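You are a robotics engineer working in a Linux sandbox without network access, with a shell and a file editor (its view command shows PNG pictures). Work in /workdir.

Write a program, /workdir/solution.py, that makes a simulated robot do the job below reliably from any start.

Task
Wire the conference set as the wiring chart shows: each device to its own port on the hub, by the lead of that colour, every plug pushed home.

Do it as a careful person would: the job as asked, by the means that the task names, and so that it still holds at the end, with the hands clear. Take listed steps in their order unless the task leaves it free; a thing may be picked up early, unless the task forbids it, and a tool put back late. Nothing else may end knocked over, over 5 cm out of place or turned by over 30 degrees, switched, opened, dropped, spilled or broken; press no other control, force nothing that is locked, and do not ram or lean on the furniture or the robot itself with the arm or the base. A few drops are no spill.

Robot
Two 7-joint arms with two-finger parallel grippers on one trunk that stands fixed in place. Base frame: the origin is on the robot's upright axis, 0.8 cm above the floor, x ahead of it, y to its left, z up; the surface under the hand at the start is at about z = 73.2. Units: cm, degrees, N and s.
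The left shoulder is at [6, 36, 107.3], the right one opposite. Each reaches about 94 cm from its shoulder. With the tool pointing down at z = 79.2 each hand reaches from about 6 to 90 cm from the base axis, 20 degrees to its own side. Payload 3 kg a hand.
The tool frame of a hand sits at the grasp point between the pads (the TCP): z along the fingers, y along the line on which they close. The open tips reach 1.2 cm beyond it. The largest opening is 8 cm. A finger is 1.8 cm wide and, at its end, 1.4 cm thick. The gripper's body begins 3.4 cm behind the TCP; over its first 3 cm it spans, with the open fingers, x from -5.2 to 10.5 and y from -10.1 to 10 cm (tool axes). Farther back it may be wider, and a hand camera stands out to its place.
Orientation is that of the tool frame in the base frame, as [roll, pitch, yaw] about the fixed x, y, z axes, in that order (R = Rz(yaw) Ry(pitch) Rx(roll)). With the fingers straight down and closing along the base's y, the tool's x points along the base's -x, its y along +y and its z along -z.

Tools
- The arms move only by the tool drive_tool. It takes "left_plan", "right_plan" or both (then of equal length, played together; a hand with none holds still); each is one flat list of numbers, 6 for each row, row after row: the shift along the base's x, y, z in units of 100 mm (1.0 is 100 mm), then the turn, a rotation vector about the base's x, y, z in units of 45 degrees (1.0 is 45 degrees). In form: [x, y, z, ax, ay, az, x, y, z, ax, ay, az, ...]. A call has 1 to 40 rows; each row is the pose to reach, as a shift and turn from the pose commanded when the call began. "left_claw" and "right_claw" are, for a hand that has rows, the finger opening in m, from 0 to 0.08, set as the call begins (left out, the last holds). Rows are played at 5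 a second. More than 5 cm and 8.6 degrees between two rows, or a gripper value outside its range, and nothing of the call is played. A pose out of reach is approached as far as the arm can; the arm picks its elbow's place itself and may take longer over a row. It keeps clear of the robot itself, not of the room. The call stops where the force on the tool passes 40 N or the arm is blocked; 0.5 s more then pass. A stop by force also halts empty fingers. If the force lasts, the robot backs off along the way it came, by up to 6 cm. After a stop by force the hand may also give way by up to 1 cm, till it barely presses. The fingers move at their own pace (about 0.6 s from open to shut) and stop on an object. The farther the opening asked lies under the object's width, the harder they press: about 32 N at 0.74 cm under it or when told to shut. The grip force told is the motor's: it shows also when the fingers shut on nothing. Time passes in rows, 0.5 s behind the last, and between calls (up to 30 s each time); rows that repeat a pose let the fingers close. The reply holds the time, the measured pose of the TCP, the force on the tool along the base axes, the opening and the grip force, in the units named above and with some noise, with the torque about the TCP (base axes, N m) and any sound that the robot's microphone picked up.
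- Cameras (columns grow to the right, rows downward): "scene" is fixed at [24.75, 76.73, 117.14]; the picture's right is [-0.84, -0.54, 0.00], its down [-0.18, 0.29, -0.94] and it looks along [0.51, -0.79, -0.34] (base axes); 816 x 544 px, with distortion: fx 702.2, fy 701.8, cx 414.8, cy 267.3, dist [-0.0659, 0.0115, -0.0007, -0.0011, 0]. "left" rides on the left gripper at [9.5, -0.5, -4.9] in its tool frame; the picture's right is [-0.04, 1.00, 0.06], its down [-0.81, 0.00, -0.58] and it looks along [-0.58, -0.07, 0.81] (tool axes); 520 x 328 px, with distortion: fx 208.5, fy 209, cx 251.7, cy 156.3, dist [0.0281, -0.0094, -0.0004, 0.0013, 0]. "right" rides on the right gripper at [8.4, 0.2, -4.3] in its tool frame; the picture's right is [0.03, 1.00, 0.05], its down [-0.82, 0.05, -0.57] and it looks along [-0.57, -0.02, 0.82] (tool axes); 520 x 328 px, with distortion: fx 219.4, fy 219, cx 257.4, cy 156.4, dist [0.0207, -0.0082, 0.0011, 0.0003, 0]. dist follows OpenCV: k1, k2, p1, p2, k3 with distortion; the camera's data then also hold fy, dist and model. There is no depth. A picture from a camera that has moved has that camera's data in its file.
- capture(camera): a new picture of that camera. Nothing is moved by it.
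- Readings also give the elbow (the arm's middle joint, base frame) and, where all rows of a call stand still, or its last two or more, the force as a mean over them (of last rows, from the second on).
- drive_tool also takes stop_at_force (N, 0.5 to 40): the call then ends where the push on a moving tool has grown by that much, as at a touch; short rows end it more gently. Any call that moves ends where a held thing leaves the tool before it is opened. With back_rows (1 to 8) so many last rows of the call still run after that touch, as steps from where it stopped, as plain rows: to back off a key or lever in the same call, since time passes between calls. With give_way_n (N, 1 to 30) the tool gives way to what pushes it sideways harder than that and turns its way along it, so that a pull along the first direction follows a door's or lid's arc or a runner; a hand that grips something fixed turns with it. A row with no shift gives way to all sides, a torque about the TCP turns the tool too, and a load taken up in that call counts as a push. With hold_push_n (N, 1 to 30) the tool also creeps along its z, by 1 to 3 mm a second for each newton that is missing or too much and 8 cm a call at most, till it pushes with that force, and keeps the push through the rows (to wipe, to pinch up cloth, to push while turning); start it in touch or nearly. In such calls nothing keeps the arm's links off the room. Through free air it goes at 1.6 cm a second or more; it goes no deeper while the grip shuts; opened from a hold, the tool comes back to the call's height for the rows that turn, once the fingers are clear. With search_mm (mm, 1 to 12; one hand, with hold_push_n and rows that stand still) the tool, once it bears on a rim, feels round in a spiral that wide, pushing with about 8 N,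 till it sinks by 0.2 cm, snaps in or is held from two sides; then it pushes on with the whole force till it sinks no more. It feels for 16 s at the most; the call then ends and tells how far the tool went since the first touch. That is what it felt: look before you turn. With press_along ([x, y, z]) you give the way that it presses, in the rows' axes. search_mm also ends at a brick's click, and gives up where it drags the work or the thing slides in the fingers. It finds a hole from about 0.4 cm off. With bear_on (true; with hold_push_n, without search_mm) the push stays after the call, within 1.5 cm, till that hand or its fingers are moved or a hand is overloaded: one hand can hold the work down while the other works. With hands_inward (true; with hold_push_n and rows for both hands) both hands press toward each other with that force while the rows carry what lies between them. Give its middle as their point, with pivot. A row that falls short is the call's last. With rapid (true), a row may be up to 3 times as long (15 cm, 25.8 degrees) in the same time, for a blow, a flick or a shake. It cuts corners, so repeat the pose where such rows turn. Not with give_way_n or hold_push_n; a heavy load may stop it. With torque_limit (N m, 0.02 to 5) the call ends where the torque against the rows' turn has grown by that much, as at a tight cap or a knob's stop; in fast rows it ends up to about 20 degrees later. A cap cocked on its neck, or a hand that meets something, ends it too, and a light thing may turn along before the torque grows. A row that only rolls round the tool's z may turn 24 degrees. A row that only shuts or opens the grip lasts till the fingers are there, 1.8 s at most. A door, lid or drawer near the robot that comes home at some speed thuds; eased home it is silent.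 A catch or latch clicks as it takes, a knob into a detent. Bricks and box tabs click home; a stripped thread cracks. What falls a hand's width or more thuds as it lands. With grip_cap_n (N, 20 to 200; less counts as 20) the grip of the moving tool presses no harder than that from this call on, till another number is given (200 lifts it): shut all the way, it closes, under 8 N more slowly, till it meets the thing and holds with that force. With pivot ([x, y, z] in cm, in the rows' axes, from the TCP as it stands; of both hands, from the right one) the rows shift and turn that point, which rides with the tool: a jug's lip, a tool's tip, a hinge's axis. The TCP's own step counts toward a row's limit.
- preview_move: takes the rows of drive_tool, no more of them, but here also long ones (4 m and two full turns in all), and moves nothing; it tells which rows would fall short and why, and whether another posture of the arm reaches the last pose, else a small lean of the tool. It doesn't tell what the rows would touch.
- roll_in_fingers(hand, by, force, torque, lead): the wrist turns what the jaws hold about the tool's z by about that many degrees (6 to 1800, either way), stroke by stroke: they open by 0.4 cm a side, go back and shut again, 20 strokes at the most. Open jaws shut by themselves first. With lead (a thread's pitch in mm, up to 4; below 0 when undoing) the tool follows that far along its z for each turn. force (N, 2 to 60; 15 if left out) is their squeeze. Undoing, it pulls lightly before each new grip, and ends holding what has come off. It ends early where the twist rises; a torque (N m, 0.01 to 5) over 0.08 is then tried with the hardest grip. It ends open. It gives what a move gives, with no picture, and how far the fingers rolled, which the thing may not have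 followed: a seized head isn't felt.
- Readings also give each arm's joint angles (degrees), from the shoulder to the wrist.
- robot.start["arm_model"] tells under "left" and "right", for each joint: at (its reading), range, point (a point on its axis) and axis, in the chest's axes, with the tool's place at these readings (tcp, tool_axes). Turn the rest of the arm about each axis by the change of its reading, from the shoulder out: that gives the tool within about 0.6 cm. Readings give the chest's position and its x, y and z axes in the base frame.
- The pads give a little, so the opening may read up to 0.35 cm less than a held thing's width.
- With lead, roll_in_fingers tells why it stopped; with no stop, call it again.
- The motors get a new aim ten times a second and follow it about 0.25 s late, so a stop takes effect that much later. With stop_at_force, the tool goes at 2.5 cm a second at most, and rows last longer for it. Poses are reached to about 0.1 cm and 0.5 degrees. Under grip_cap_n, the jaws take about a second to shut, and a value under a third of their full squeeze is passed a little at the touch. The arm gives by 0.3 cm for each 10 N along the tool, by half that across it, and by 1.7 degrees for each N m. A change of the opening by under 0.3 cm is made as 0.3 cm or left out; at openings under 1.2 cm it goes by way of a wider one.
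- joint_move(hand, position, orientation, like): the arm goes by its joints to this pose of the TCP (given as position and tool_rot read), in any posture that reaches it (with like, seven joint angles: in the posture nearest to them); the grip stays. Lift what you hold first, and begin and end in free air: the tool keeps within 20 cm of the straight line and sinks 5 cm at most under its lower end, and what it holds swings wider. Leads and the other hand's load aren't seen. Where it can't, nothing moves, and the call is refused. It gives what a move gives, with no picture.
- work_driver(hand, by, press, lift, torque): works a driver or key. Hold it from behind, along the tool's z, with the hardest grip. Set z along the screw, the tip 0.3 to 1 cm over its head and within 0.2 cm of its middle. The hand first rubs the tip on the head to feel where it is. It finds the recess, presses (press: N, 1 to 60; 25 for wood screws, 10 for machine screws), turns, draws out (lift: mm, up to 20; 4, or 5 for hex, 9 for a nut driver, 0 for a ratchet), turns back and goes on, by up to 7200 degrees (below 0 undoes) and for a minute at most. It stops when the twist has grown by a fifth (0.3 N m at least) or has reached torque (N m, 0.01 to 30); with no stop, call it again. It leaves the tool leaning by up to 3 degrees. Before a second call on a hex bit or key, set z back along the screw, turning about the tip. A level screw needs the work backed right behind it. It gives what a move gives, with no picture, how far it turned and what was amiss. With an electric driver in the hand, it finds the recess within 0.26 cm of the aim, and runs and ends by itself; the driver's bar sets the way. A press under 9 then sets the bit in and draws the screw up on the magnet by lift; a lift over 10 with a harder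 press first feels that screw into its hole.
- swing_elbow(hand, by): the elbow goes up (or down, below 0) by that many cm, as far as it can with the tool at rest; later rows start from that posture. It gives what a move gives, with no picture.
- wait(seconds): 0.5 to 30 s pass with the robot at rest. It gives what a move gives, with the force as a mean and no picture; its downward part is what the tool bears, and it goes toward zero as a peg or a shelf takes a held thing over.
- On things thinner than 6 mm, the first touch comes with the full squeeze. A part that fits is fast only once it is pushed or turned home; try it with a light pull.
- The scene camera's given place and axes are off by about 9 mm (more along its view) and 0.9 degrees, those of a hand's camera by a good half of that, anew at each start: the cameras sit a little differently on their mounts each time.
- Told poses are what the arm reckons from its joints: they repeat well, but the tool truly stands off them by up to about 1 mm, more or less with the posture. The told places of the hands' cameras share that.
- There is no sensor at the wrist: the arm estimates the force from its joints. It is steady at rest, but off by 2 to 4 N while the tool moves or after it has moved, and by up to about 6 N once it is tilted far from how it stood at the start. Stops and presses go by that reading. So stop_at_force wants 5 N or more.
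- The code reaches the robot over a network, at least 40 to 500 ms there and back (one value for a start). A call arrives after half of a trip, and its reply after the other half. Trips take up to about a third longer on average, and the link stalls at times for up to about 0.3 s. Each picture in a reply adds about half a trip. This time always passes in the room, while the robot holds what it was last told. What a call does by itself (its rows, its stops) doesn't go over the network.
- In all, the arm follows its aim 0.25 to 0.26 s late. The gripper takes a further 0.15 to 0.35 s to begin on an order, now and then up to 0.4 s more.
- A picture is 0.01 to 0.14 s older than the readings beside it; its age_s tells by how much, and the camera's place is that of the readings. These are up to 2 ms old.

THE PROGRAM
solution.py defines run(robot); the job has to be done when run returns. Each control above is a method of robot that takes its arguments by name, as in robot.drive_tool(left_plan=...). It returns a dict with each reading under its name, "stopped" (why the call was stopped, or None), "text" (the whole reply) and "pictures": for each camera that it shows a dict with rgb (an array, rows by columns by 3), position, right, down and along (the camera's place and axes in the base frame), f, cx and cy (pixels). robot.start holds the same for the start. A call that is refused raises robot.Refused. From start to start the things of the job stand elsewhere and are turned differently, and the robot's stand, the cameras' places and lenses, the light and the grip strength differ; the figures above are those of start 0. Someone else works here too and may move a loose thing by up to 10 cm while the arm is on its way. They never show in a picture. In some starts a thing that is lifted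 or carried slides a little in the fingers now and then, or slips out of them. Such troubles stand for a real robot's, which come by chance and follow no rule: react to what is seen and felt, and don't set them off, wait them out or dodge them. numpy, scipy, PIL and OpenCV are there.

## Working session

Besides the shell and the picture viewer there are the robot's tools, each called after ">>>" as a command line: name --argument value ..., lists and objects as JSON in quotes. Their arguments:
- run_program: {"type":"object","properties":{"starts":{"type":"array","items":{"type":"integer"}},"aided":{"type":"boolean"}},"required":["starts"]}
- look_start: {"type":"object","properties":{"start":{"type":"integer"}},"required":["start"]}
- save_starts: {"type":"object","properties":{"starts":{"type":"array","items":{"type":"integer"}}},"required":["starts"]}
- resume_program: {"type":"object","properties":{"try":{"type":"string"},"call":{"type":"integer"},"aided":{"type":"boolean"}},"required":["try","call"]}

Start 0 reads:
time: 0.0
left_position: [57.43, 22.23, 100.3]
left_tool_rot: [-180.0, 0.0, 179.9]
left_wrist_force: [0.0, 0.0, 0.0]
left_torque: [0.0, 0.0, 0.0]
left_finger_gap: 8.0
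left_gripper_force: 0.1
left_joint angles: [9.1, 2.0, 5.9, 126.7, -0.3, 51.3, 15.1]
left_elbow: [15.1, 33.69, 138.59]
right_position: [48.17, -23.55, 104.85]
right_tool_rot: [-180.0, 0.0, 180.0]
right_wrist_force: [0.0, 0.0, 0.0]
right_torque: [0.0, 0.0, 0.0]
right_finger_gap: 8.0
right_gripper_force: 0.1
right_joint angles: [8.2, -17.2, 7.9, 140.6, 2.8, 56.5, 14.2]
right_elbow: [4.3, -35.12, 139.89]
chest position: [0.02, -0.01, 107.31]
chest axes: [[1.0, -0.0002, 0.0], [0.0002, 1.0, 0.0], [0.0, 0.0, 1.0]]
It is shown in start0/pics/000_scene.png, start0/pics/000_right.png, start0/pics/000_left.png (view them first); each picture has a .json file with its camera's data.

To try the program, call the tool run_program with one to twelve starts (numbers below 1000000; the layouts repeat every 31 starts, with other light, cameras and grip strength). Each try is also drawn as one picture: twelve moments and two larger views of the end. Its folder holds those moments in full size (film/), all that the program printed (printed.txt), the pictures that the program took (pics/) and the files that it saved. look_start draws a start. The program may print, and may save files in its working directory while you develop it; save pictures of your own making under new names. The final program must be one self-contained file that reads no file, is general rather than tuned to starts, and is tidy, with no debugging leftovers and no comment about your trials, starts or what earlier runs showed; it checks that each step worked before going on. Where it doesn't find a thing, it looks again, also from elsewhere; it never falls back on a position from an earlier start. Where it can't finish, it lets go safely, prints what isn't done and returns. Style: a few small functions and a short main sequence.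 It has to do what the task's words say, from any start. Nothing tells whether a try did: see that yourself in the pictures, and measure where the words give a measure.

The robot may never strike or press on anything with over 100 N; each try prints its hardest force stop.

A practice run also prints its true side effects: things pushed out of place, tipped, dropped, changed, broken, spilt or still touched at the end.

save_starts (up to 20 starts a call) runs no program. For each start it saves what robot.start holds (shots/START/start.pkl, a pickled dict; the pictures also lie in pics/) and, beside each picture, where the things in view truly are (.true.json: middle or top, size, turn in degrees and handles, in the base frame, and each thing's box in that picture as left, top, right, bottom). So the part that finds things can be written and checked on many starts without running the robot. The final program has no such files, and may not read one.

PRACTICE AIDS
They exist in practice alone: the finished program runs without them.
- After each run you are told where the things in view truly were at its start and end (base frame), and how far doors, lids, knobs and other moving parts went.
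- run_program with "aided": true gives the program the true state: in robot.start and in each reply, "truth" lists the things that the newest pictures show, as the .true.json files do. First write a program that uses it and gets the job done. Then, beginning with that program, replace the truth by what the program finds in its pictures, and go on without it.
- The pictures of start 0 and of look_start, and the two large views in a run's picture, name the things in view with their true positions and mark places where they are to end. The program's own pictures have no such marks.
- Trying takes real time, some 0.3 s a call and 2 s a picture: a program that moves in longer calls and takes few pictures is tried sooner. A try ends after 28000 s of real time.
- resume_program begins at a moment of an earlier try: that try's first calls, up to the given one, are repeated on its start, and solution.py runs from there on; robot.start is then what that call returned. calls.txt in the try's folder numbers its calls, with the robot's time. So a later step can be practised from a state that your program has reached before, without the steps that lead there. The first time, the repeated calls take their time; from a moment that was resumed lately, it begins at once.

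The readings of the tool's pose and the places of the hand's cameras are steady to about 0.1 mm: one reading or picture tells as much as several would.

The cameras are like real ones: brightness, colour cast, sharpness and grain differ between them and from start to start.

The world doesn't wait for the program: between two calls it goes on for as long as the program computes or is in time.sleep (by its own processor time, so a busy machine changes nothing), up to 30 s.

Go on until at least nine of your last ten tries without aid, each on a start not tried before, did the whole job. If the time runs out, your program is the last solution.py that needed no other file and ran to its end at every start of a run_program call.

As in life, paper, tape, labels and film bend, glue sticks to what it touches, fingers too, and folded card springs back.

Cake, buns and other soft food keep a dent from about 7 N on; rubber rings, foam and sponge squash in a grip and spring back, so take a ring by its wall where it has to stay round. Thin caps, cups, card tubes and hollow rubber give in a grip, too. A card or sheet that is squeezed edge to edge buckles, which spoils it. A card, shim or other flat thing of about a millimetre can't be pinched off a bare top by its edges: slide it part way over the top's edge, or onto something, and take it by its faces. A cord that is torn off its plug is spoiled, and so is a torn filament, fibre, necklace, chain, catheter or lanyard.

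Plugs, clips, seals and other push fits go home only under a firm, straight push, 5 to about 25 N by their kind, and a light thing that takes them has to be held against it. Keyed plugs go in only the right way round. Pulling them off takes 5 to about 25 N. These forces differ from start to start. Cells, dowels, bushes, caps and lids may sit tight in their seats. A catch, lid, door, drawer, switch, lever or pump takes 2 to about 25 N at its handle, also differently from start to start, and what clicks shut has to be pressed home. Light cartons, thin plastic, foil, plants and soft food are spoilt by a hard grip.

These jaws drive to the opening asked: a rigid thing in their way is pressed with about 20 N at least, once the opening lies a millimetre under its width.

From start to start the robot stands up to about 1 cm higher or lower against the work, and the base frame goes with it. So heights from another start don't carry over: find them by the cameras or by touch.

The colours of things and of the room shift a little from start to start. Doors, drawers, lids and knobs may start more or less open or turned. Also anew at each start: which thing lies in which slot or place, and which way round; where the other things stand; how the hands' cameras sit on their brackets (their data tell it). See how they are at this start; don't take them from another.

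```bash
cd /workdir; ls -laR . | head -50; cat start0/pics/*.json; nproc; free -g
```

```text
.:
total 16
drwxr-xr-x  4 agent agent 4096 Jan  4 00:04 .
drwxr-xr-x 22 root  root  4096 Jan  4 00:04 ..
drwxr-xr-x  2 agent agent 4096 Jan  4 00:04 pics
drwxr-xr-x  3 agent agent 4096 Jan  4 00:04 start0

./pics:
total 8
drwxr-xr-x 2 agent agent 4096 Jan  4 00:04 .
drwxr-xr-x 4 agent agent 4096 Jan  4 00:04 ..

./start0:
total 12
drwxr-xr-x 3 agent agent 4096 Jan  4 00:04 .
drwxr-xr-x 4 agent agent 4096 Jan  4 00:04 ..
drwxr-xr-x 2 agent agent 4096 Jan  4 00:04 pics

./start0/pics:
total 1184
drwxr-xr-x 2 agent agent   4096 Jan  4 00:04 .
drwxr-xr-x 3 agent agent   4096 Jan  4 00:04 ..
-rw-r--r-- 1 agent agent    276 Jan  1  1970 000_left.json
-rw-r--r-- 1 agent agent 251271 Jan  1  1970 000_left.png
-rw-r--r-- 1 agent agent    276 Jan  1  1970 000_right.json
-rw-r--r-- 1 agent agent 280367 Jan  1  1970 000_right.png
-rw-r--r-- 1 agent agent    277 Jan  1  1970 000_scene.json
-rw-r--r-- 1 agent agent 653779 Jan  1  1970 000_scene.png
{"position": [48.0, 21.65, 105.22], "right": [0.0414, 0.9977, -0.0545], "down": [0.8122, -0.0019, 0.5833], "along": [0.5819, -0.0685, -0.8103], "f": 208.5, "cx": 251.7, "cy": 156.3, "fy": 209.0, "dist": [0.0281, -0.0094, -0.0004, 0.0013, 0], "model": "radial", "age_s": 0.034}{"position": [39.85, -23.42, 109.29], "right": [-0.0298, 0.9985, -0.0472], "down": [0.8233, 0.0513, 0.5652], "along": [0.5667, -0.0221, -0.8236], "f": 219.4, "cx": 257.4, "cy": 156.4, "fy": 219.0, "dist": [0.0207, -0.0082, 0.0011, 0.0003, 0], "model": "radial", "age_s": 0.03}{"position": [24.75, 76.73, 117.14], "right": [-0.8408, -0.5413, 0.0], "down": [-0.1844, 0.2865, -0.9402], "along": [0.5089, -0.7905, -0.3407], "f": 702.2, "cx": 414.8, "cy": 267.3, "fy": 701.8, "dist": [-0.0659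, 0.0115, -0.0007, -0.0011, 0], "model": "radial", "age_s": 0.043}2
               total        used        free      shared  buff/cache   available
Mem:               3           0           3           0           0           3
Swap:              0           0           0
```

View /workdir/start0/pics/000_scene.png

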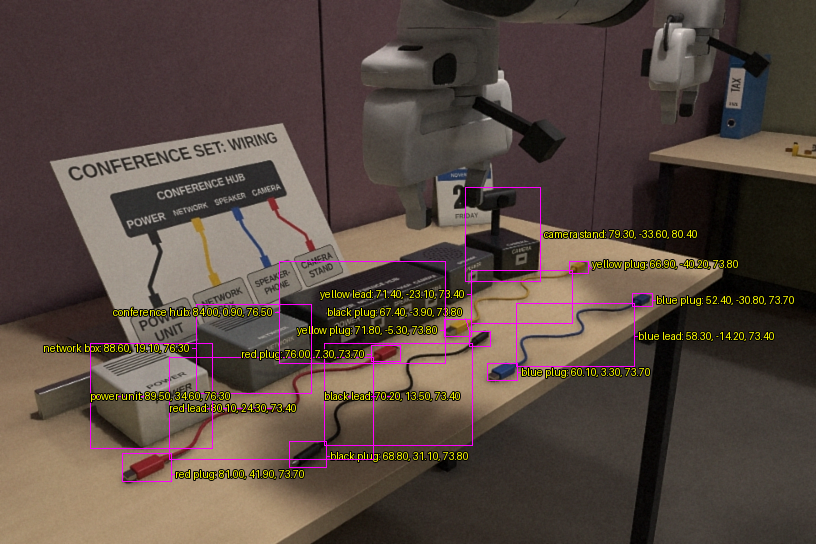

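View /workdir/start0/pics/000_right.png

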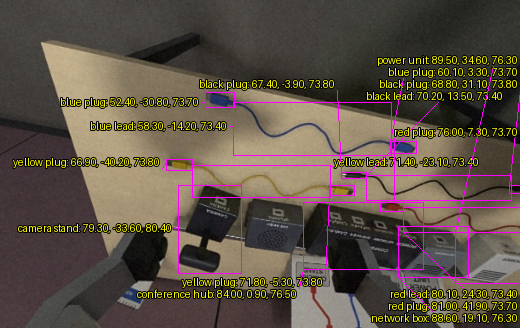

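View /workdir/start0/pics/000_left.png

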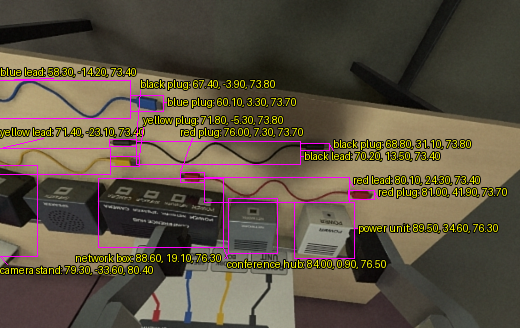

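>>> save_starts --starts '[0,1,2,3,4,5,6,7,8,9,10,11,12,13,14,15]'

```text
shots/0: start.pkl, pics/000_scene.true.json, pics/000_right.true.json, pics/000_left.true.json
shots/1: start.pkl, pics/000_scene.true.json, pics/000_right.true.json, pics/000_left.true.json
shots/2: start.pkl, pics/000_scene.true.json, pics/000_right.true.json, pics/000_left.true.json
shots/3: start.pkl, pics/000_scene.true.json, pics/000_right.true.json, pics/000_left.true.json
shots/4: start.pkl, pics/000_scene.true.json, pics/000_right.true.json, pics/000_left.true.json
shots/5: start.pkl, pics/000_scene.true.json, pics/000_right.true.json, pics/000_left.true.json
shots/6: start.pkl, pics/000_scene.true.json, pics/000_right.true.json, pics/000_left.true.json
shots/7: start.pkl, pics/000_scene.true.json, pics/000_right.true.json, pics/000_left.true.json
shots/8: start.pkl, pics/000_scene.true.json, pics/000_right.true.json, pics/000_left.true.json
shots/9: start.pkl, pics/000_scene.true.json, pics/000_right.true.json, pics/000_left.true.json
shots/10: start.pkl, pics/000_scene.true.json, pics/000_right.true.json, pics/000_left.true.json
shots/11: start.pkl, pics/000_scene.true.json, pics/000_right.true.json, pics/000_left.true.json
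shots/12: start.pkl, pics/000_scene.true.json, pics/000_right.true.json, pics/000_left.true.json
shots/13: start.pkl, pics/000_scene.true.json, pics/000_right.true.json, pics/000_left.true.json
shots/14: start.pkl, pics/000_scene.true.json, pics/000_right.true.json, pics/000_left.true.json
shots/15: start.pkl, pics/000_scene.true.json, pics/000_right.true.json, pics/000_left.true.json
```

```bash
cd /workdir; ls -R shots | head -30; cat shots/0/pics/*scene*.true.json; python3 -c "import cv2,scipy,numpy,sys;print(cv2.__version__,scipy.__version__,numpy.__version__,sys.version)"; pip list 2>/dev/null
```

```text
shots:
0
1
10
11
12
13
14
15
2
3
4
5
6
7
8
9

shots/0:
pics
start.pkl

shots/0/pics:
000_left.json
000_left.png
000_left.true.json
000_right.json
000_right.png
000_right.true.json
000_scene.json
{"time_s": 0.0, "things": [{"name": "yellow lead", "centre": [71.4, -23.1, 73.4], "corners": [[71.5, -7.7, 73.8], [71.5, -7.7, 73.8], [67.2, -37.8, 73.8], [67.2, -37.8, 73.8]], "top_z": 73.8, "box": [471, 270, 572, 323]}, {"name": "yellow plug", "centre": [71.8, -5.3, 73.8], "size": [1.5, 1.3, 5.3], "yaw": -8.0, "tilt": 90, "foot_top_z": [73.2, 74.5], "box": [444, 319, 471, 336]}, {"name": "yellow plug", "centre": [66.9, -40.2, 73.8], "size": [1.5, 1.3, 5.3], "yaw": 172.0, "tilt": 90, "foot_top_z": [73.2, 74.5], "box": [569, 261, 588, 273]}, {"name": "black lead", "centre": [70.2, 13.5, 73.4], "corners": [[68.7, 28.8, 73.8], [68.7, 28.8, 73.8], [67.5, -1.6, 73.8], [67.5, -1.6, 73.8]], "top_z": 73.8, "box": [324, 343, 472, 445]}, {"name": "black plug", "centre": [68.8, 31.1, 73.8], "size": [1.2, 1.2, 5.0], "yaw": -2.0, "tilt": 90, "foot_top_z": [73.2, 74.4], "box": [289, 441, 326, 467]}, {"name": "black plug", "centre": [67.4, -3.9, 73.8], "size": [1.2, 1.2, 5.0], "yaw": 178.0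, "tilt": 90, "foot_top_z": [73.2, 74.4], "box": [469, 331, 490, 346]}, {"name": "red lead", "centre": [80.1, 24.3, 73.4], "corners": [[80.6, 39.6, 73.7], [80.6, 39.6, 73.7], [76.3, 9.5, 73.7], [76.3, 9.5, 73.7]], "top_z": 73.7, "box": [169, 357, 373, 459]}, {"name": "red plug", "centre": [81.0, 41.9, 73.7], "size": [1.7, 1.1, 4.9], "yaw": -8.0, "tilt": 90, "foot_top_z": [73.2, 74.3], "box": [122, 453, 171, 481]}, {"name": "red plug", "centre": [76.0, 7.3, 73.7], "size": [1.7, 1.1, 4.9], "yaw": 172.0, "tilt": 90, "foot_top_z": [73.2, 74.3], "box": [371, 345, 400, 361]}, {"name": "blue lead", "centre": [58.3, -14.2, 73.4], "corners": [[59.6, 1.1, 73.7], [52.9, -28.6, 73.7], [52.9, -28.6, 73.7], [59.6, 1.1, 73.7]], "top_z": 73.7, "box": [516, 303, 634, 366]}, {"name": "blue plug", "centre": [60.1, 3.3, 73.7], "size": [1.7, 1.1, 4.9], "yaw": -13.0, "tilt": 90, "foot_top_z": [73.2, 74.3], "box": [487, 363, 517, 380]}, {"name": "blue plug", "centre": [52.4, -30.8, 73.7], "size": [1.7, 1.1, 4.9], "yaw": 167.0, "tilt": 90, "foot_top_z": [73.2, 74.3], "box": [632, 293, 652, 306]}, {"name": "network box", "centre": [88.6, 19.1, 76.3], "size": [10.0, 11.0, 6.2], "yaw": -96.0, "tilt": 0, "foot_top_z": [73.2, 79.4], "box": [196, 304, 311, 393]}, {"name": "conference hub", "centre": [84.0, 0.9, 76.5], "size": [23.0, 11.0, 6.6], "yaw": -101.0, "tilt": 0, "foot_top_z": [73.2, 79.8], "box": [279, 261, 445, 363]}, {"name": "power unit", "centre": [89.5, 34.6, 76.3], "size": [9.0, 11.0, 6.2], "yaw": -98.0, "tilt": 0, "foot_top_z": [73.2, 79.4], "box": [90, 343, 212, 448]}, {"name": "camera stand", "centre": [79.3, -33.6, 80.4], "size": [9.0, 11.0, 14.4], "yaw": -113.0, "tilt": 0, "foot_top_z": [73.2, 87.6], "box": [465, 187, 540, 281]}]}4.12.0 1.16.1 2.3.5 3.13.15 (main, Aug  5 2026, 12:25:43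) [GCC 15.3.0]
```

>>> save_starts --starts '[16,17,18,19,20,21,22,23,24,25,26,27,28,29,30]'

```text
shots/16: start.pkl, pics/000_scene.true.json, pics/000_right.true.json, pics/000_left.true.json
shots/17: start.pkl, pics/000_scene.true.json, pics/000_right.true.json, pics/000_left.true.json
shots/18: start.pkl, pics/000_scene.true.json, pics/000_right.true.json, pics/000_left.true.json
shots/19: start.pkl, pics/000_scene.true.json, pics/000_right.true.json, pics/000_left.true.json
shots/20: start.pkl, pics/000_scene.true.json, pics/000_right.true.json, pics/000_left.true.json
shots/21: start.pkl, pics/000_scene.true.json, pics/000_right.true.json, pics/000_left.true.json
shots/22: start.pkl, pics/000_scene.true.json, pics/000_right.true.json, pics/000_left.true.json
shots/23: start.pkl, pics/000_scene.true.json, pics/000_right.true.json, pics/000_left.true.json
shots/24: start.pkl, pics/000_scene.true.json, pics/000_right.true.json, pics/000_left.true.json
shots/25: start.pkl, pics/000_scene.true.json, pics/000_right.true.json, pics/000_left.true.json
shots/26: start.pkl, pics/000_scene.true.json, pics/000_right.true.json, pics/000_left.true.json
shots/27: start.pkl, pics/000_scene.true.json, pics/000_right.true.json, pics/000_left.true.json
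shots/28: start.pkl, pics/000_scene.true.json, pics/000_right.true.json, pics/000_left.true.json
shots/29: start.pkl, pics/000_scene.true.json, pics/000_right.true.json, pics/000_left.true.json
shots/30: start.pkl, pics/000_scene.true.json, pics/000_right.true.json, pics/000_left.true.json
```

```bash
cd /workdir; mkdir -p tmp; cat > mont.py <<'E'
import sys,cv2,numpy as np
def mont(files,out,cols,scale=1):
    ims=[cv2.imread(f) if isinstance(f,str) else f for f in files]
    ims=[cv2.resize(i,None,fx=scale,fy=scale,interpolation=cv2.INTER_CUBIC if scale>1 else cv2.INTER_AREA) for i in ims]
    h=max(i.shape[0] for i in ims);w=max(i.shape[1] for i in ims)
    rows=(len(ims)+cols-1)//cols
    M=np.zeros((rows*h,cols*w,3),np.uint8)
    for k,i in enumerate(ims):
        M[k//cols*h:k//cols*h+i.shape[0],k%cols*w:k%cols*w+i.shape[1]]=i
    cv2.imwrite(out,M)
if __name__=='__main__':
    mont(sys.argv[4:],sys.argv[1],int(sys.argv[2]),float(sys.argv[3]))
E
python3 mont.py tmp/a.png 2 1 shots/{0,1,2,3,4,5}/pics/000_scene.png
python3 mont.py tmp/b.png 3 1.2 shots/{0,1,2,3,4,5}/pics/000_{left,right}.png
python3 -c "
import pickle
d=pickle.load(open('shots/0/start.pkl','rb'))
for k,v in d.items():
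    if k=='pictures':
        for c,p in v.items(): print(c,{a:(b if a!='rgb' else b.shape) for a,b in p.items()})
    else: print(k,repr(v))
"
```

```text
stopped None
text 'time: 0.0\nleft_position: [57.43, 22.23, 100.3]\nleft_tool_rot: [-180.0, 0.0, 179.9]\nleft_wrist_force: [0.0, 0.0, 0.0]\nleft_torque: [0.0, 0.0, 0.0]\nleft_finger_gap: 8.0\nleft_gripper_force: 0.1\nleft_joint angles: [9.1, 2.0, 5.9, 126.7, -0.3, 51.3, 15.1]\nleft_elbow: [15.1, 33.69, 138.59]\nright_position: [48.17, -23.55, 104.85]\nright_tool_rot: [-180.0, 0.0, 180.0]\nright_wrist_force: [0.0, 0.0, 0.0]\nright_torque: [0.0, 0.0, 0.0]\nright_finger_gap: 8.0\nright_gripper_force: 0.1\nright_joint angles: [8.2, -17.2, 7.9, 140.6, 2.8, 56.5, 14.2]\nright_elbow: [4.3, -35.12, 139.89]\nchest position: [0.02, -0.01, 107.31]\nchest axes: [[1.0, -0.0002, 0.0], [0.0002, 1.0, 0.0], [0.0, 0.0, 1.0]]'
time 0.0
left_position [57.43, 22.23, 100.3]
left_tool_rot [-180.0, 0.0, 179.9]
left_wrist_force [0.0, 0.0, 0.0]
left_torque [0.0, 0.0, 0.0]
left_finger_gap 8.0
left_gripper_force 0.1
left_joint angles [9.1, 2.0, 5.9, 126.7, -0.3, 51.3, 15.1]
left_elbow [15.1, 33.69, 138.59]
right_position [48.17, -23.55, 104.85]
right_tool_rot [-180.0, 0.0, 180.0]
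right_wrist_force [0.0, 0.0, 0.0]
right_torque [0.0, 0.0, 0.0]
right_finger_gap 8.0
right_gripper_force 0.1
right_joint angles [8.2, -17.2, 7.9, 140.6, 2.8, 56.5, 14.2]
right_elbow [4.3, -35.12, 139.89]
chest position [0.02, -0.01, 107.31]
chest axes [[1.0, -0.0002, 0.0], [0.0002, 1.0, 0.0], [0.0, 0.0, 1.0]]
scene {'position': array([ 24.75,  76.73, 117.14]), 'right': array([-0.8408, -0.5413,  0.    ]), 'down': array([-0.1844,  0.2865, -0.9402]), 'along': array([ 0.5089, -0.7905, -0.3407]), 'f': 702.2, 'cx': 414.8, 'cy': 267.3, 'fy': 701.8, 'dist': array([-0.0659,  0.0115, -0.0007, -0.0011,  0.    ]), 'model': 'radial', 'age_s': 0.043, 'rgb': (544, 816, 3)}
right {'position': array([ 39.85, -23.42, 109.29]), 'right': array([-0.0298,  0.9985, -0.0472]), 'down': array([0.8233, 0.0513, 0.5652]), 'along': array([ 0.5667, -0.0221, -0.8236]), 'f': 219.4, 'cx': 257.4, 'cy': 156.4, 'fy': 219.0, 'dist': array([ 0.0207, -0.0082,  0.0011,  0.0003,  0.    ]), 'model': 'radial', 'age_s': 0.03, 'rgb': (328, 520, 3)}
left {'position': array([ 48.  ,  21.65, 105.22]), 'right': array([ 0.0414,  0.9977, -0.0545]), 'down': array([ 0.8122, -0.0019,  0.5833]), 'along': array([ 0.5819, -0.0685, -0.8103]), 'f': 208.5, 'cx': 251.7, 'cy': 156.3, 'fy': 209.0, 'dist': array([ 0.0281, -0.0094, -0.0004,  0.0013,  0.    ]), 'model': 'radial', 'age_s': 0.034, 'rgb': (328, 520, 3)}
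arm_model {'left': {'at': [9.08, 2.0, 5.93, 126.74, -0.3, 51.31, 15.13], 'range': [[-164.0, 164.0], [-99.0, 99.0], [-164.0, 164.0], [6.0, 174.0], [-164.0, 164.0], [-33.0, 179.0], [-209.0, 119.0]], 'point': [[6.0, 36.0, 0.0], [6.0, 36.0, 0.0], [7.09, 35.83, 31.58], [15.05, 33.69, 31.3], [48.96, 24.54, 13.71], [48.96, 24.54, 13.71], [57.44, 22.24, 3.0]], 'axis': [[0.0, 0.0, -1.0], [0.1578, 0.9875, 0.0], [-0.0344, 0.0055, -0.9994], [0.2588, 0.9659, -0.0036], [-0.753, 0.2041, 0.6256], [0.262, 0.9651, 0.0005], [0.0005, -0.0007, 1.0]], 'slides': [False, False, False, False, False, False, False], 'tcp': [57.44, 22.25, -7.0], 'tool_axes': [[-1.0, 0.0011, 0.0005], [0.0011, 1.0, 0.0007], [-0.0005, 0.0007, -1.0]]}, 'right': {'at': [8.21, -17.18, 7.93, 140.62, 2.82, 56.47, 14.23], 'range': [[-164.0, 164.0], [-99.0, 99.0], [-164.0, 164.0], [6.0, 174.0], [-164.0, 164.0], [-33.0, 179.0], [-209.0, 119.0]], 'point': [[6.0, -36.0, 0.0], [6.0, -36.0, 0.0], [-3.24, -37.33, 30.19], [4.33, -35.09, 32.6], [39.66, -25.71, 18.24], [39.66, -25.71, 18.24], [48.18, -23.54, 7.53]], 'axis': [[0.0, 0.0, 1.0], [-0.1429, 0.9897, 0.0], [-0.2923, -0.0422, 0.9554], [-0.2719, 0.9615, -0.0407], [0.8076, 0.205, -0.5529], [-0.2459, 0.9693, 0.0002], [-0.0006, 0.0001, -1.0]], 'slides': [False, False, False, False, False, False, False], 'tcp': [48.17, -23.54, -2.47], 'tool_axes': [[-1.0, -0.0001, 0.0006], [-0.0001, 1.0, 0.0001], [-0.0006, 0.0001, -1.0]]}}
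```

View /workdir/tmp/a.png

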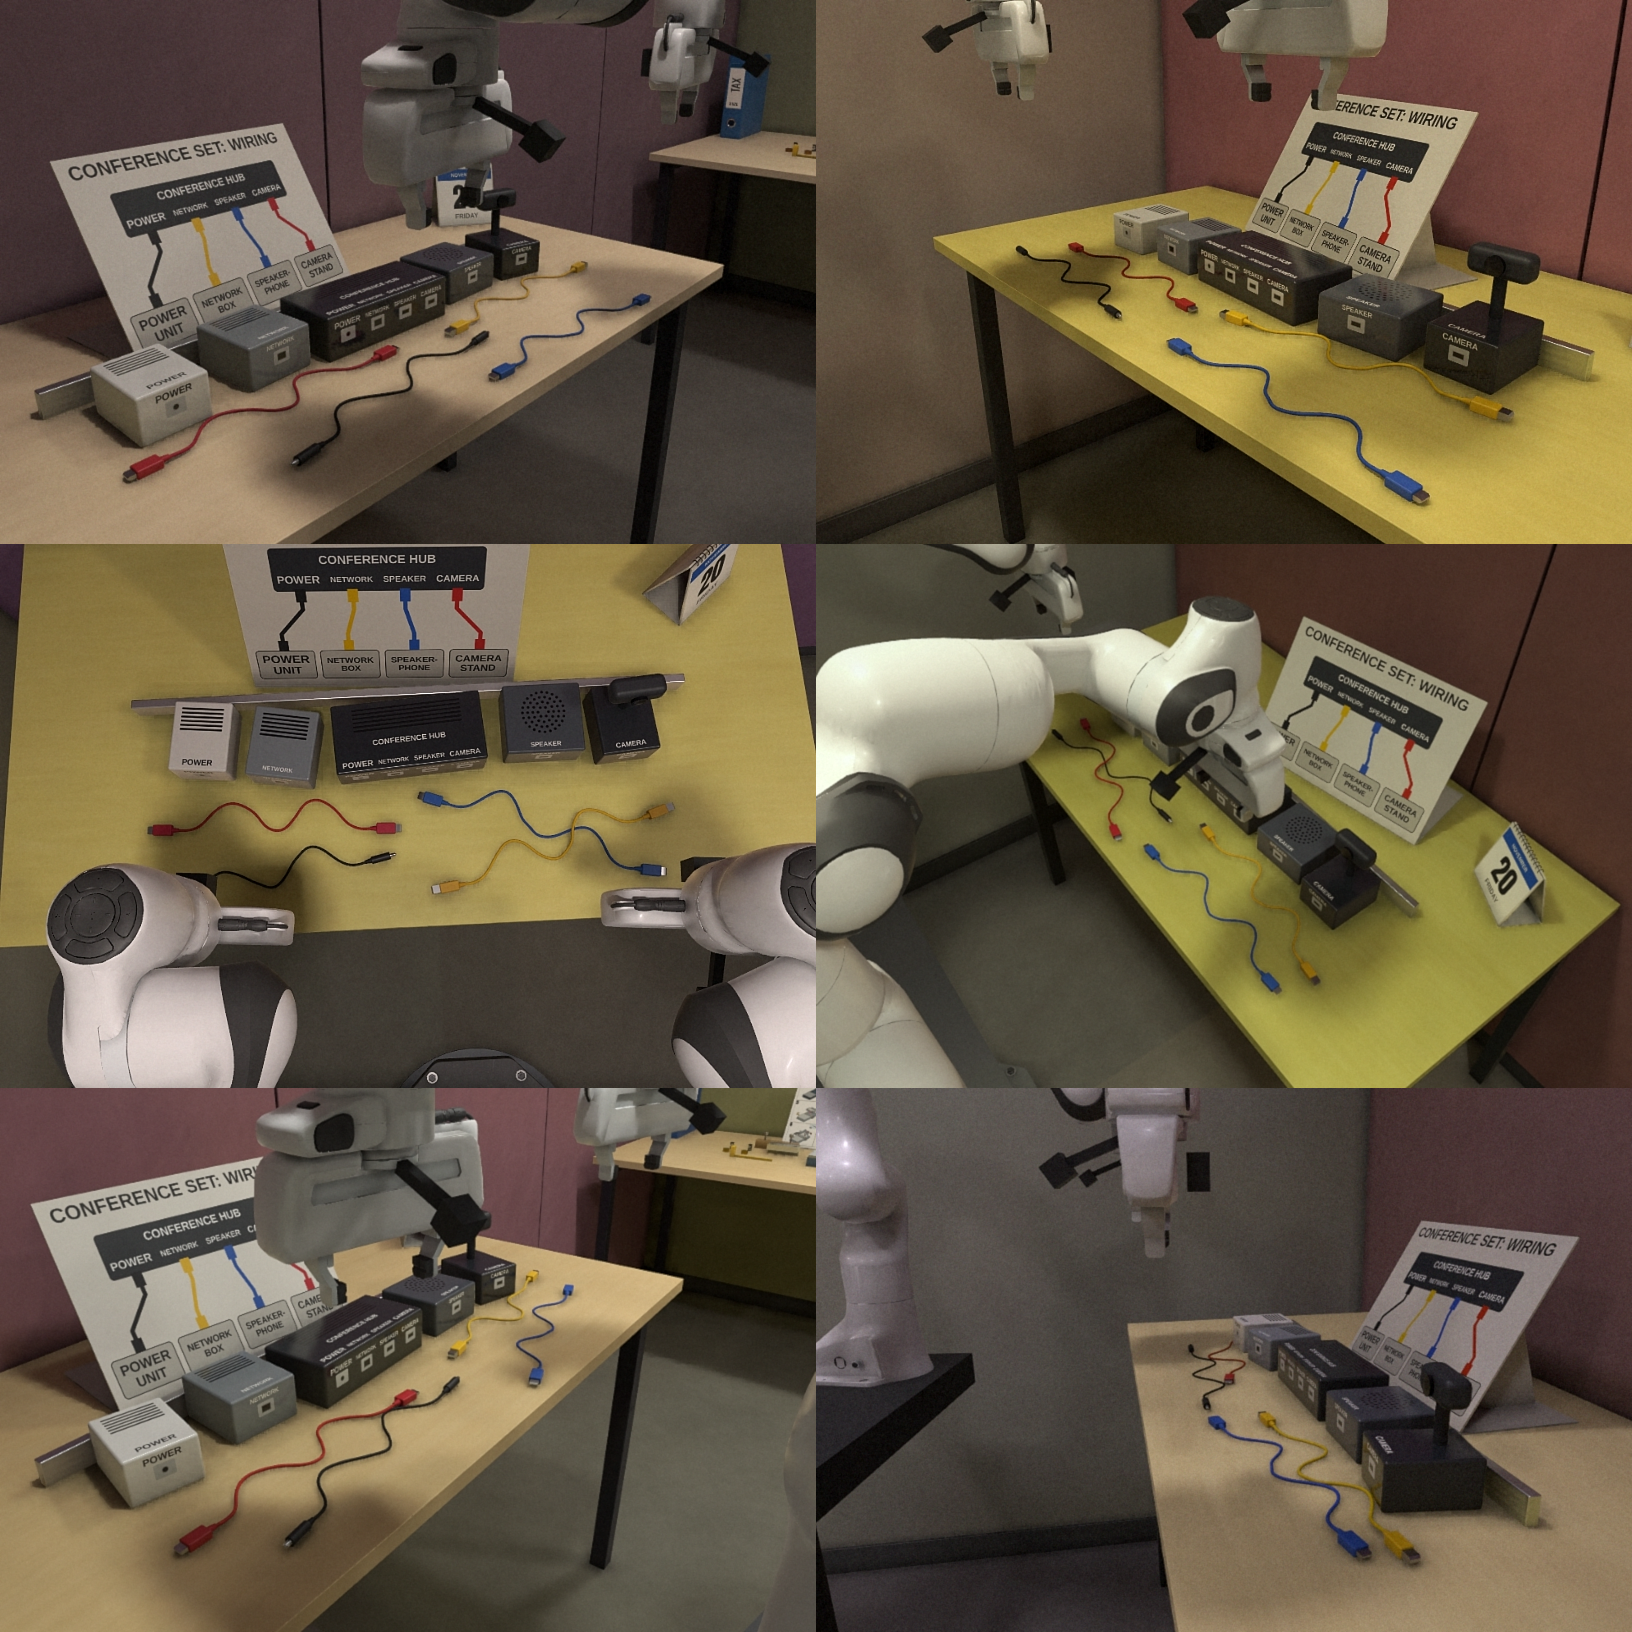

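View /workdir/tmp/b.png

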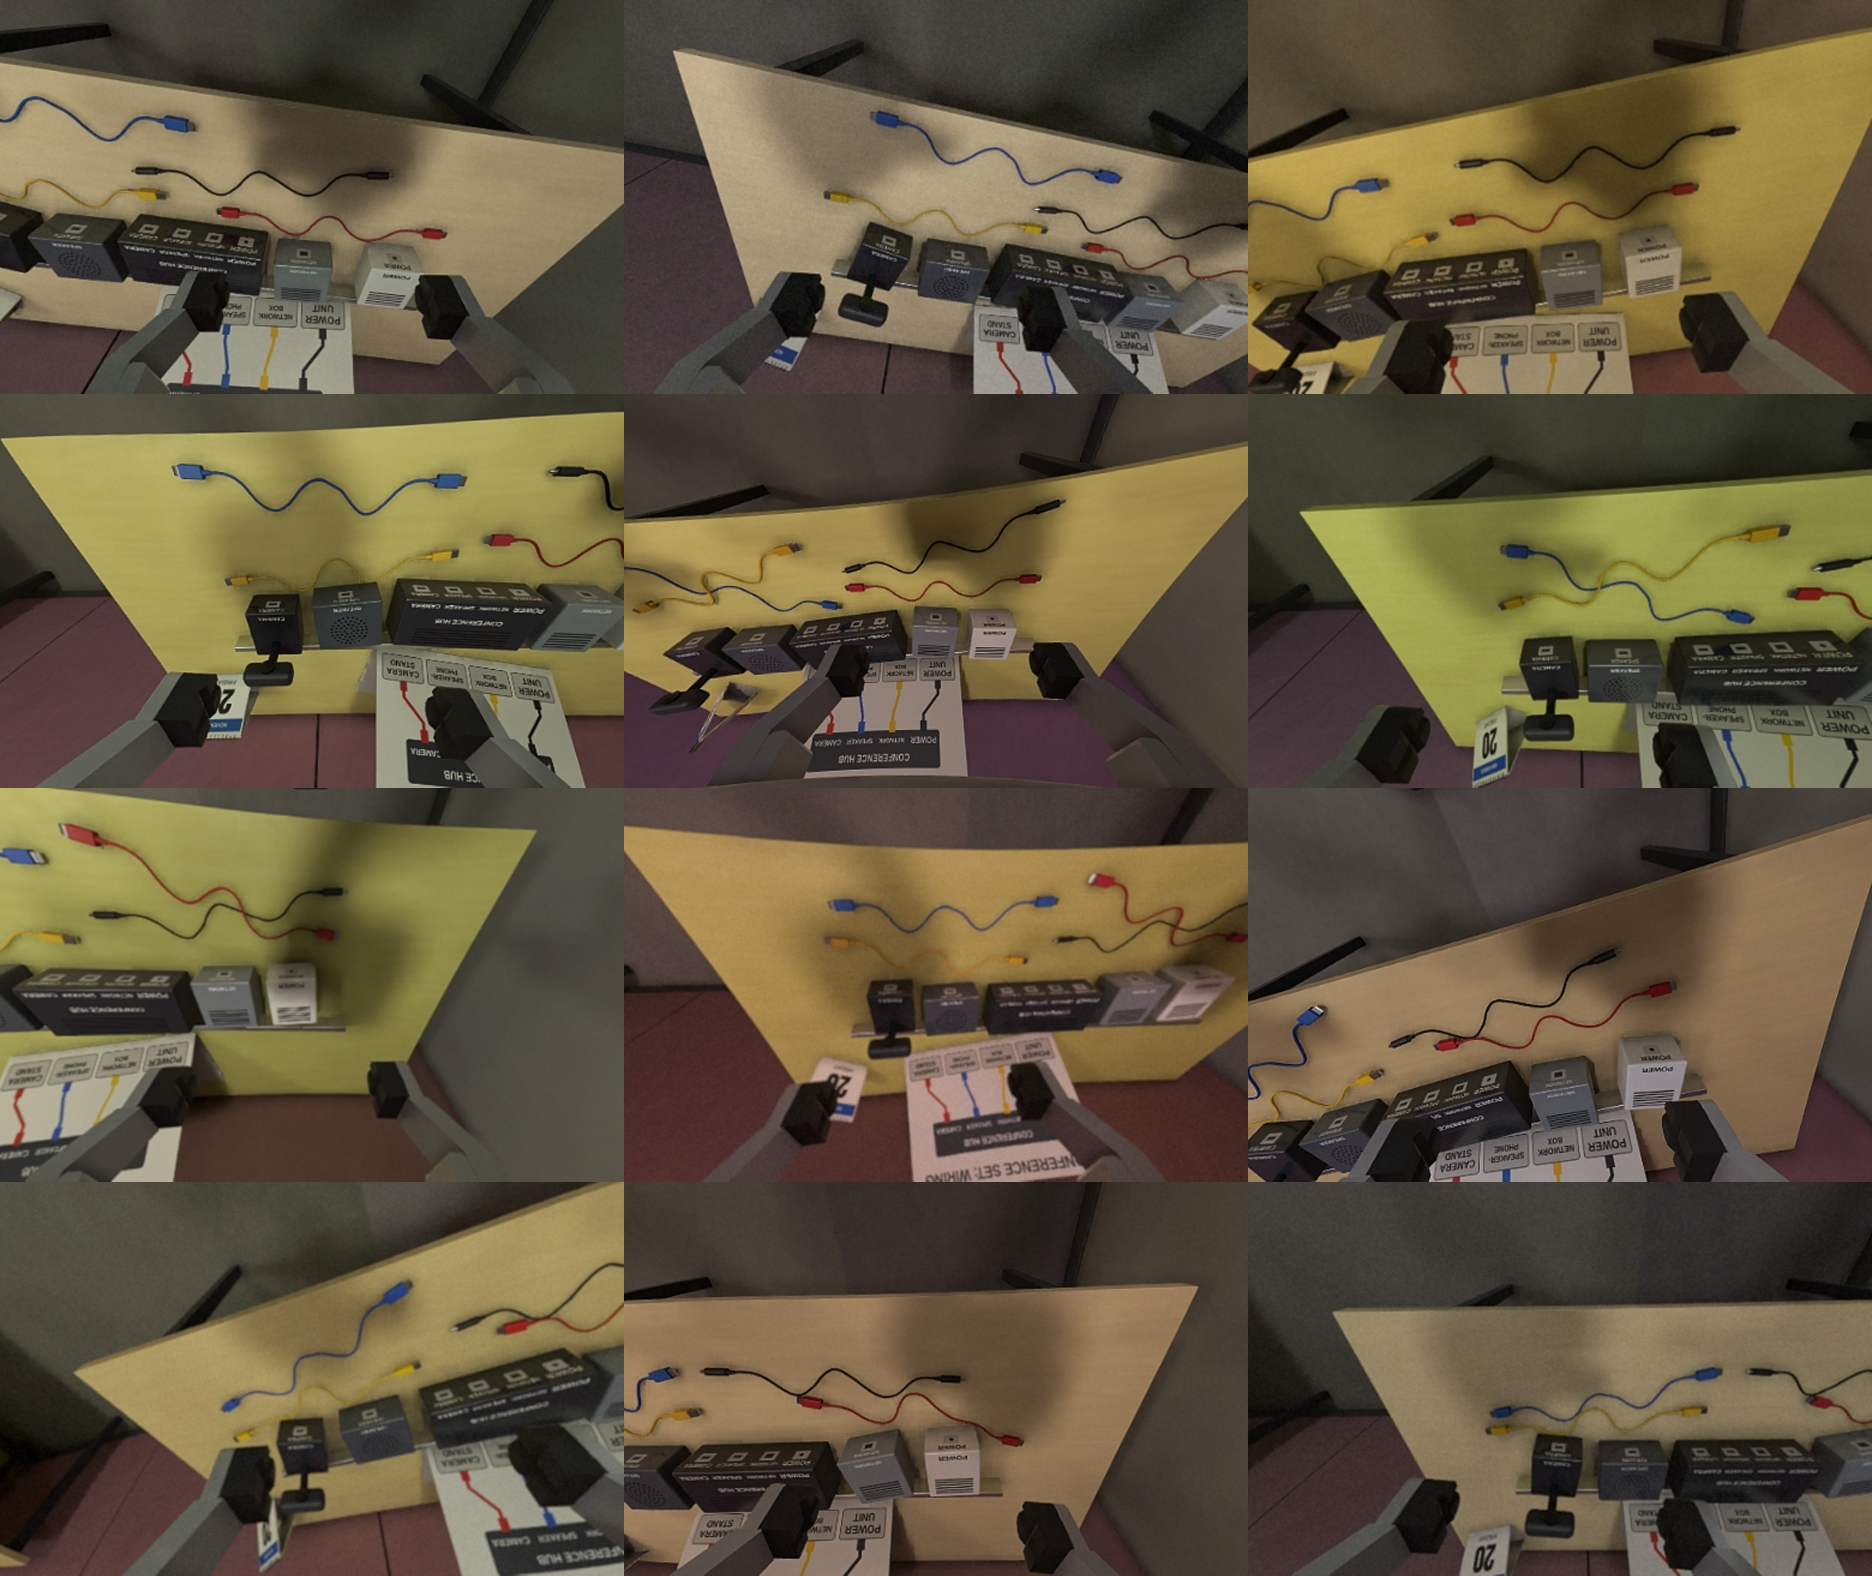

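```bash
cd /workdir; python3 mont.py tmp/a.png 4 0.6 shots/{6..17}/pics/000_scene.png;  python3 mont.py tmp/b.png 4 0.6 shots/{18..30}/pics/000_scene.png
cat > truth.py <<'E'
import json,pickle
def truth(s):
    T=[]
    for c in ['scene','left','right']:
        for t in json.load(open(f'/workdir/shots/{s}/pics/000_{c}.true.json'))['things']:
            if not any(u['name']==t['name'] and u.get('centre')==t.get('centre') for u in T): T.append(t)
    return T
def start(s): return pickle.load(open(f'/workdir/shots/{s}/start.pkl','rb'))
E
python3 -c "
from truth import *
import numpy as np
names=set()
for s in range(31):
    T=truth(s)
    names|={t['name'] for t in T}
    print(s,' | '.join('%s %.0f %.0f %d'%(t['name'][:3],*t['centre'][:2],t['yaw']+90) for t in sorted(T,key=lambda t:-t['centre'][1]) if 'plug' not in t['name'] and 'lead' not in t['name']), T[1].get('foot_top_z',[0])[0])
print(names)
print({(t['name'],tuple(t.get('size',[]))) for s in range(31) for t in truth(s)})
"
```

```text
0 pow 90 35 -8 | net 89 19 -6 | con 84 1 -11 | cam 79 -34 -23 73.2
1 pow 80 41 8 | net 82 28 2 | spe 85 -11 12 | cam 89 -24 7 73.7
2 pow 80 50 -1 | net 79 37 -5 | spe 84 -3 4 | cam 84 -15 9 73.2
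3 pow 79 30 3 | net 80 18 1 | spe 80 -22 1 | cam 78 -35 -1 74.4
4 pow 73 54 1 | net 77 40 9 | spe 85 1 15 74.2
5 pow 77 51 11 | net 80 38 20 | spe 88 -3 8 | cam 88 -17 0 73.7
6 pow 80 31 13 | net 81 17 -5 | spe 84 -21 2 | cam 83 -37 -9 73.5
7 pow 86 23 -9 | net 88 12 -10 | spe 80 -27 -9 | cam 78 -42 -5 73.2
8 pow 81 54 17 | net 84 40 17 73.1
9 pow 77 52 8 | net 78 38 2 | con 81 17 1 | spe 81 -6 7 74.4
10 net 77 38 7 | spe 84 -2 7 73.4
11 con 81 -7 -10 | spe 77 -26 -13 | cam 73 -40 3 73.8
12 pow 75 48 9 | net 77 36 10 | con 81 16 4 | spe 80 -4 3 73.3
13 pow 71 49 2 | net 74 33 12 | spe 82 -7 18 | cam 86 -19 12 73.2
14 pow 88 24 -7 | net 85 8 -18 | spe 78 -31 -12 | cam 74 -47 -21 74.5
15 pow 79 33 15 | net 82 19 11 74.2
16 net 80 16 4 | spe 80 -24 -4 74.1
17 pow 74 59 1 | net 76 41 4 73.6
18 pow 69 50 11 | net 73 38 13 | con 75 19 17 | spe 82 -2 13 75.0
19 con 84 -2 -10 | spe 79 -22 -19 | cam 77 -36 -14 73.6
20 net 87 9 -17 | spe 81 -32 -11 | cam 77 -45 3 73.9
21 con 76 31 13 | spe 82 11 15 | cam 86 -2 8 73.3
22 con 82 10 -4 | spe 86 -10 5 | cam 86 -25 -23 74.8
23 pow 81 30 6 | net 84 17 1 | con 83 -4 -3 73.5
24 net 79 33 8 | con 80 13 11 | spe 84 -7 8 | cam 86 -20 8 74.2
25 pow 82 41 -9 | net 82 25 -6 | spe 80 -15 3 | cam 78 -28 -1 74.3
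26 pow 90 26 -17 | net 88 12 -14 | spe 80 -27 -11 | cam 76 -40 -8 73.5
27  73.4
28 con 84 1 -4 | spe 82 -20 5 | cam 81 -35 4 74.0
29 cam 84 -32 -10 74.4
30 pow 70 61 12 | net 71 47 10 | con 77 30 13 | spe 82 10 12 73.9
{'black lead', 'power unit', 'black plug', 'red lead', 'camera stand', 'yellow lead', 'blue lead', 'yellow plug', 'speakerphone', 'network box', 'blue plug', 'red plug', 'conference hub'}
{('yellow plug', (1.5, 1.3, 5.3)), ('blue plug', (1.7, 1.1, 4.9)), ('yellow lead', ()), ('black lead', ()), ('red plug', (1.7, 1.1, 4.9)), ('black plug', (1.2, 1.2, 5.0)), ('power unit', (9.0, 11.0, 6.2)), ('speakerphone', (12.0, 11.0, 6.0)), ('camera stand', (9.0, 11.0, 14.4)), ('network box', (10.0, 11.0, 6.2)), ('red lead', ()), ('blue lead', ()), ('conference hub', (23.0, 11.0, 6.6))}
```

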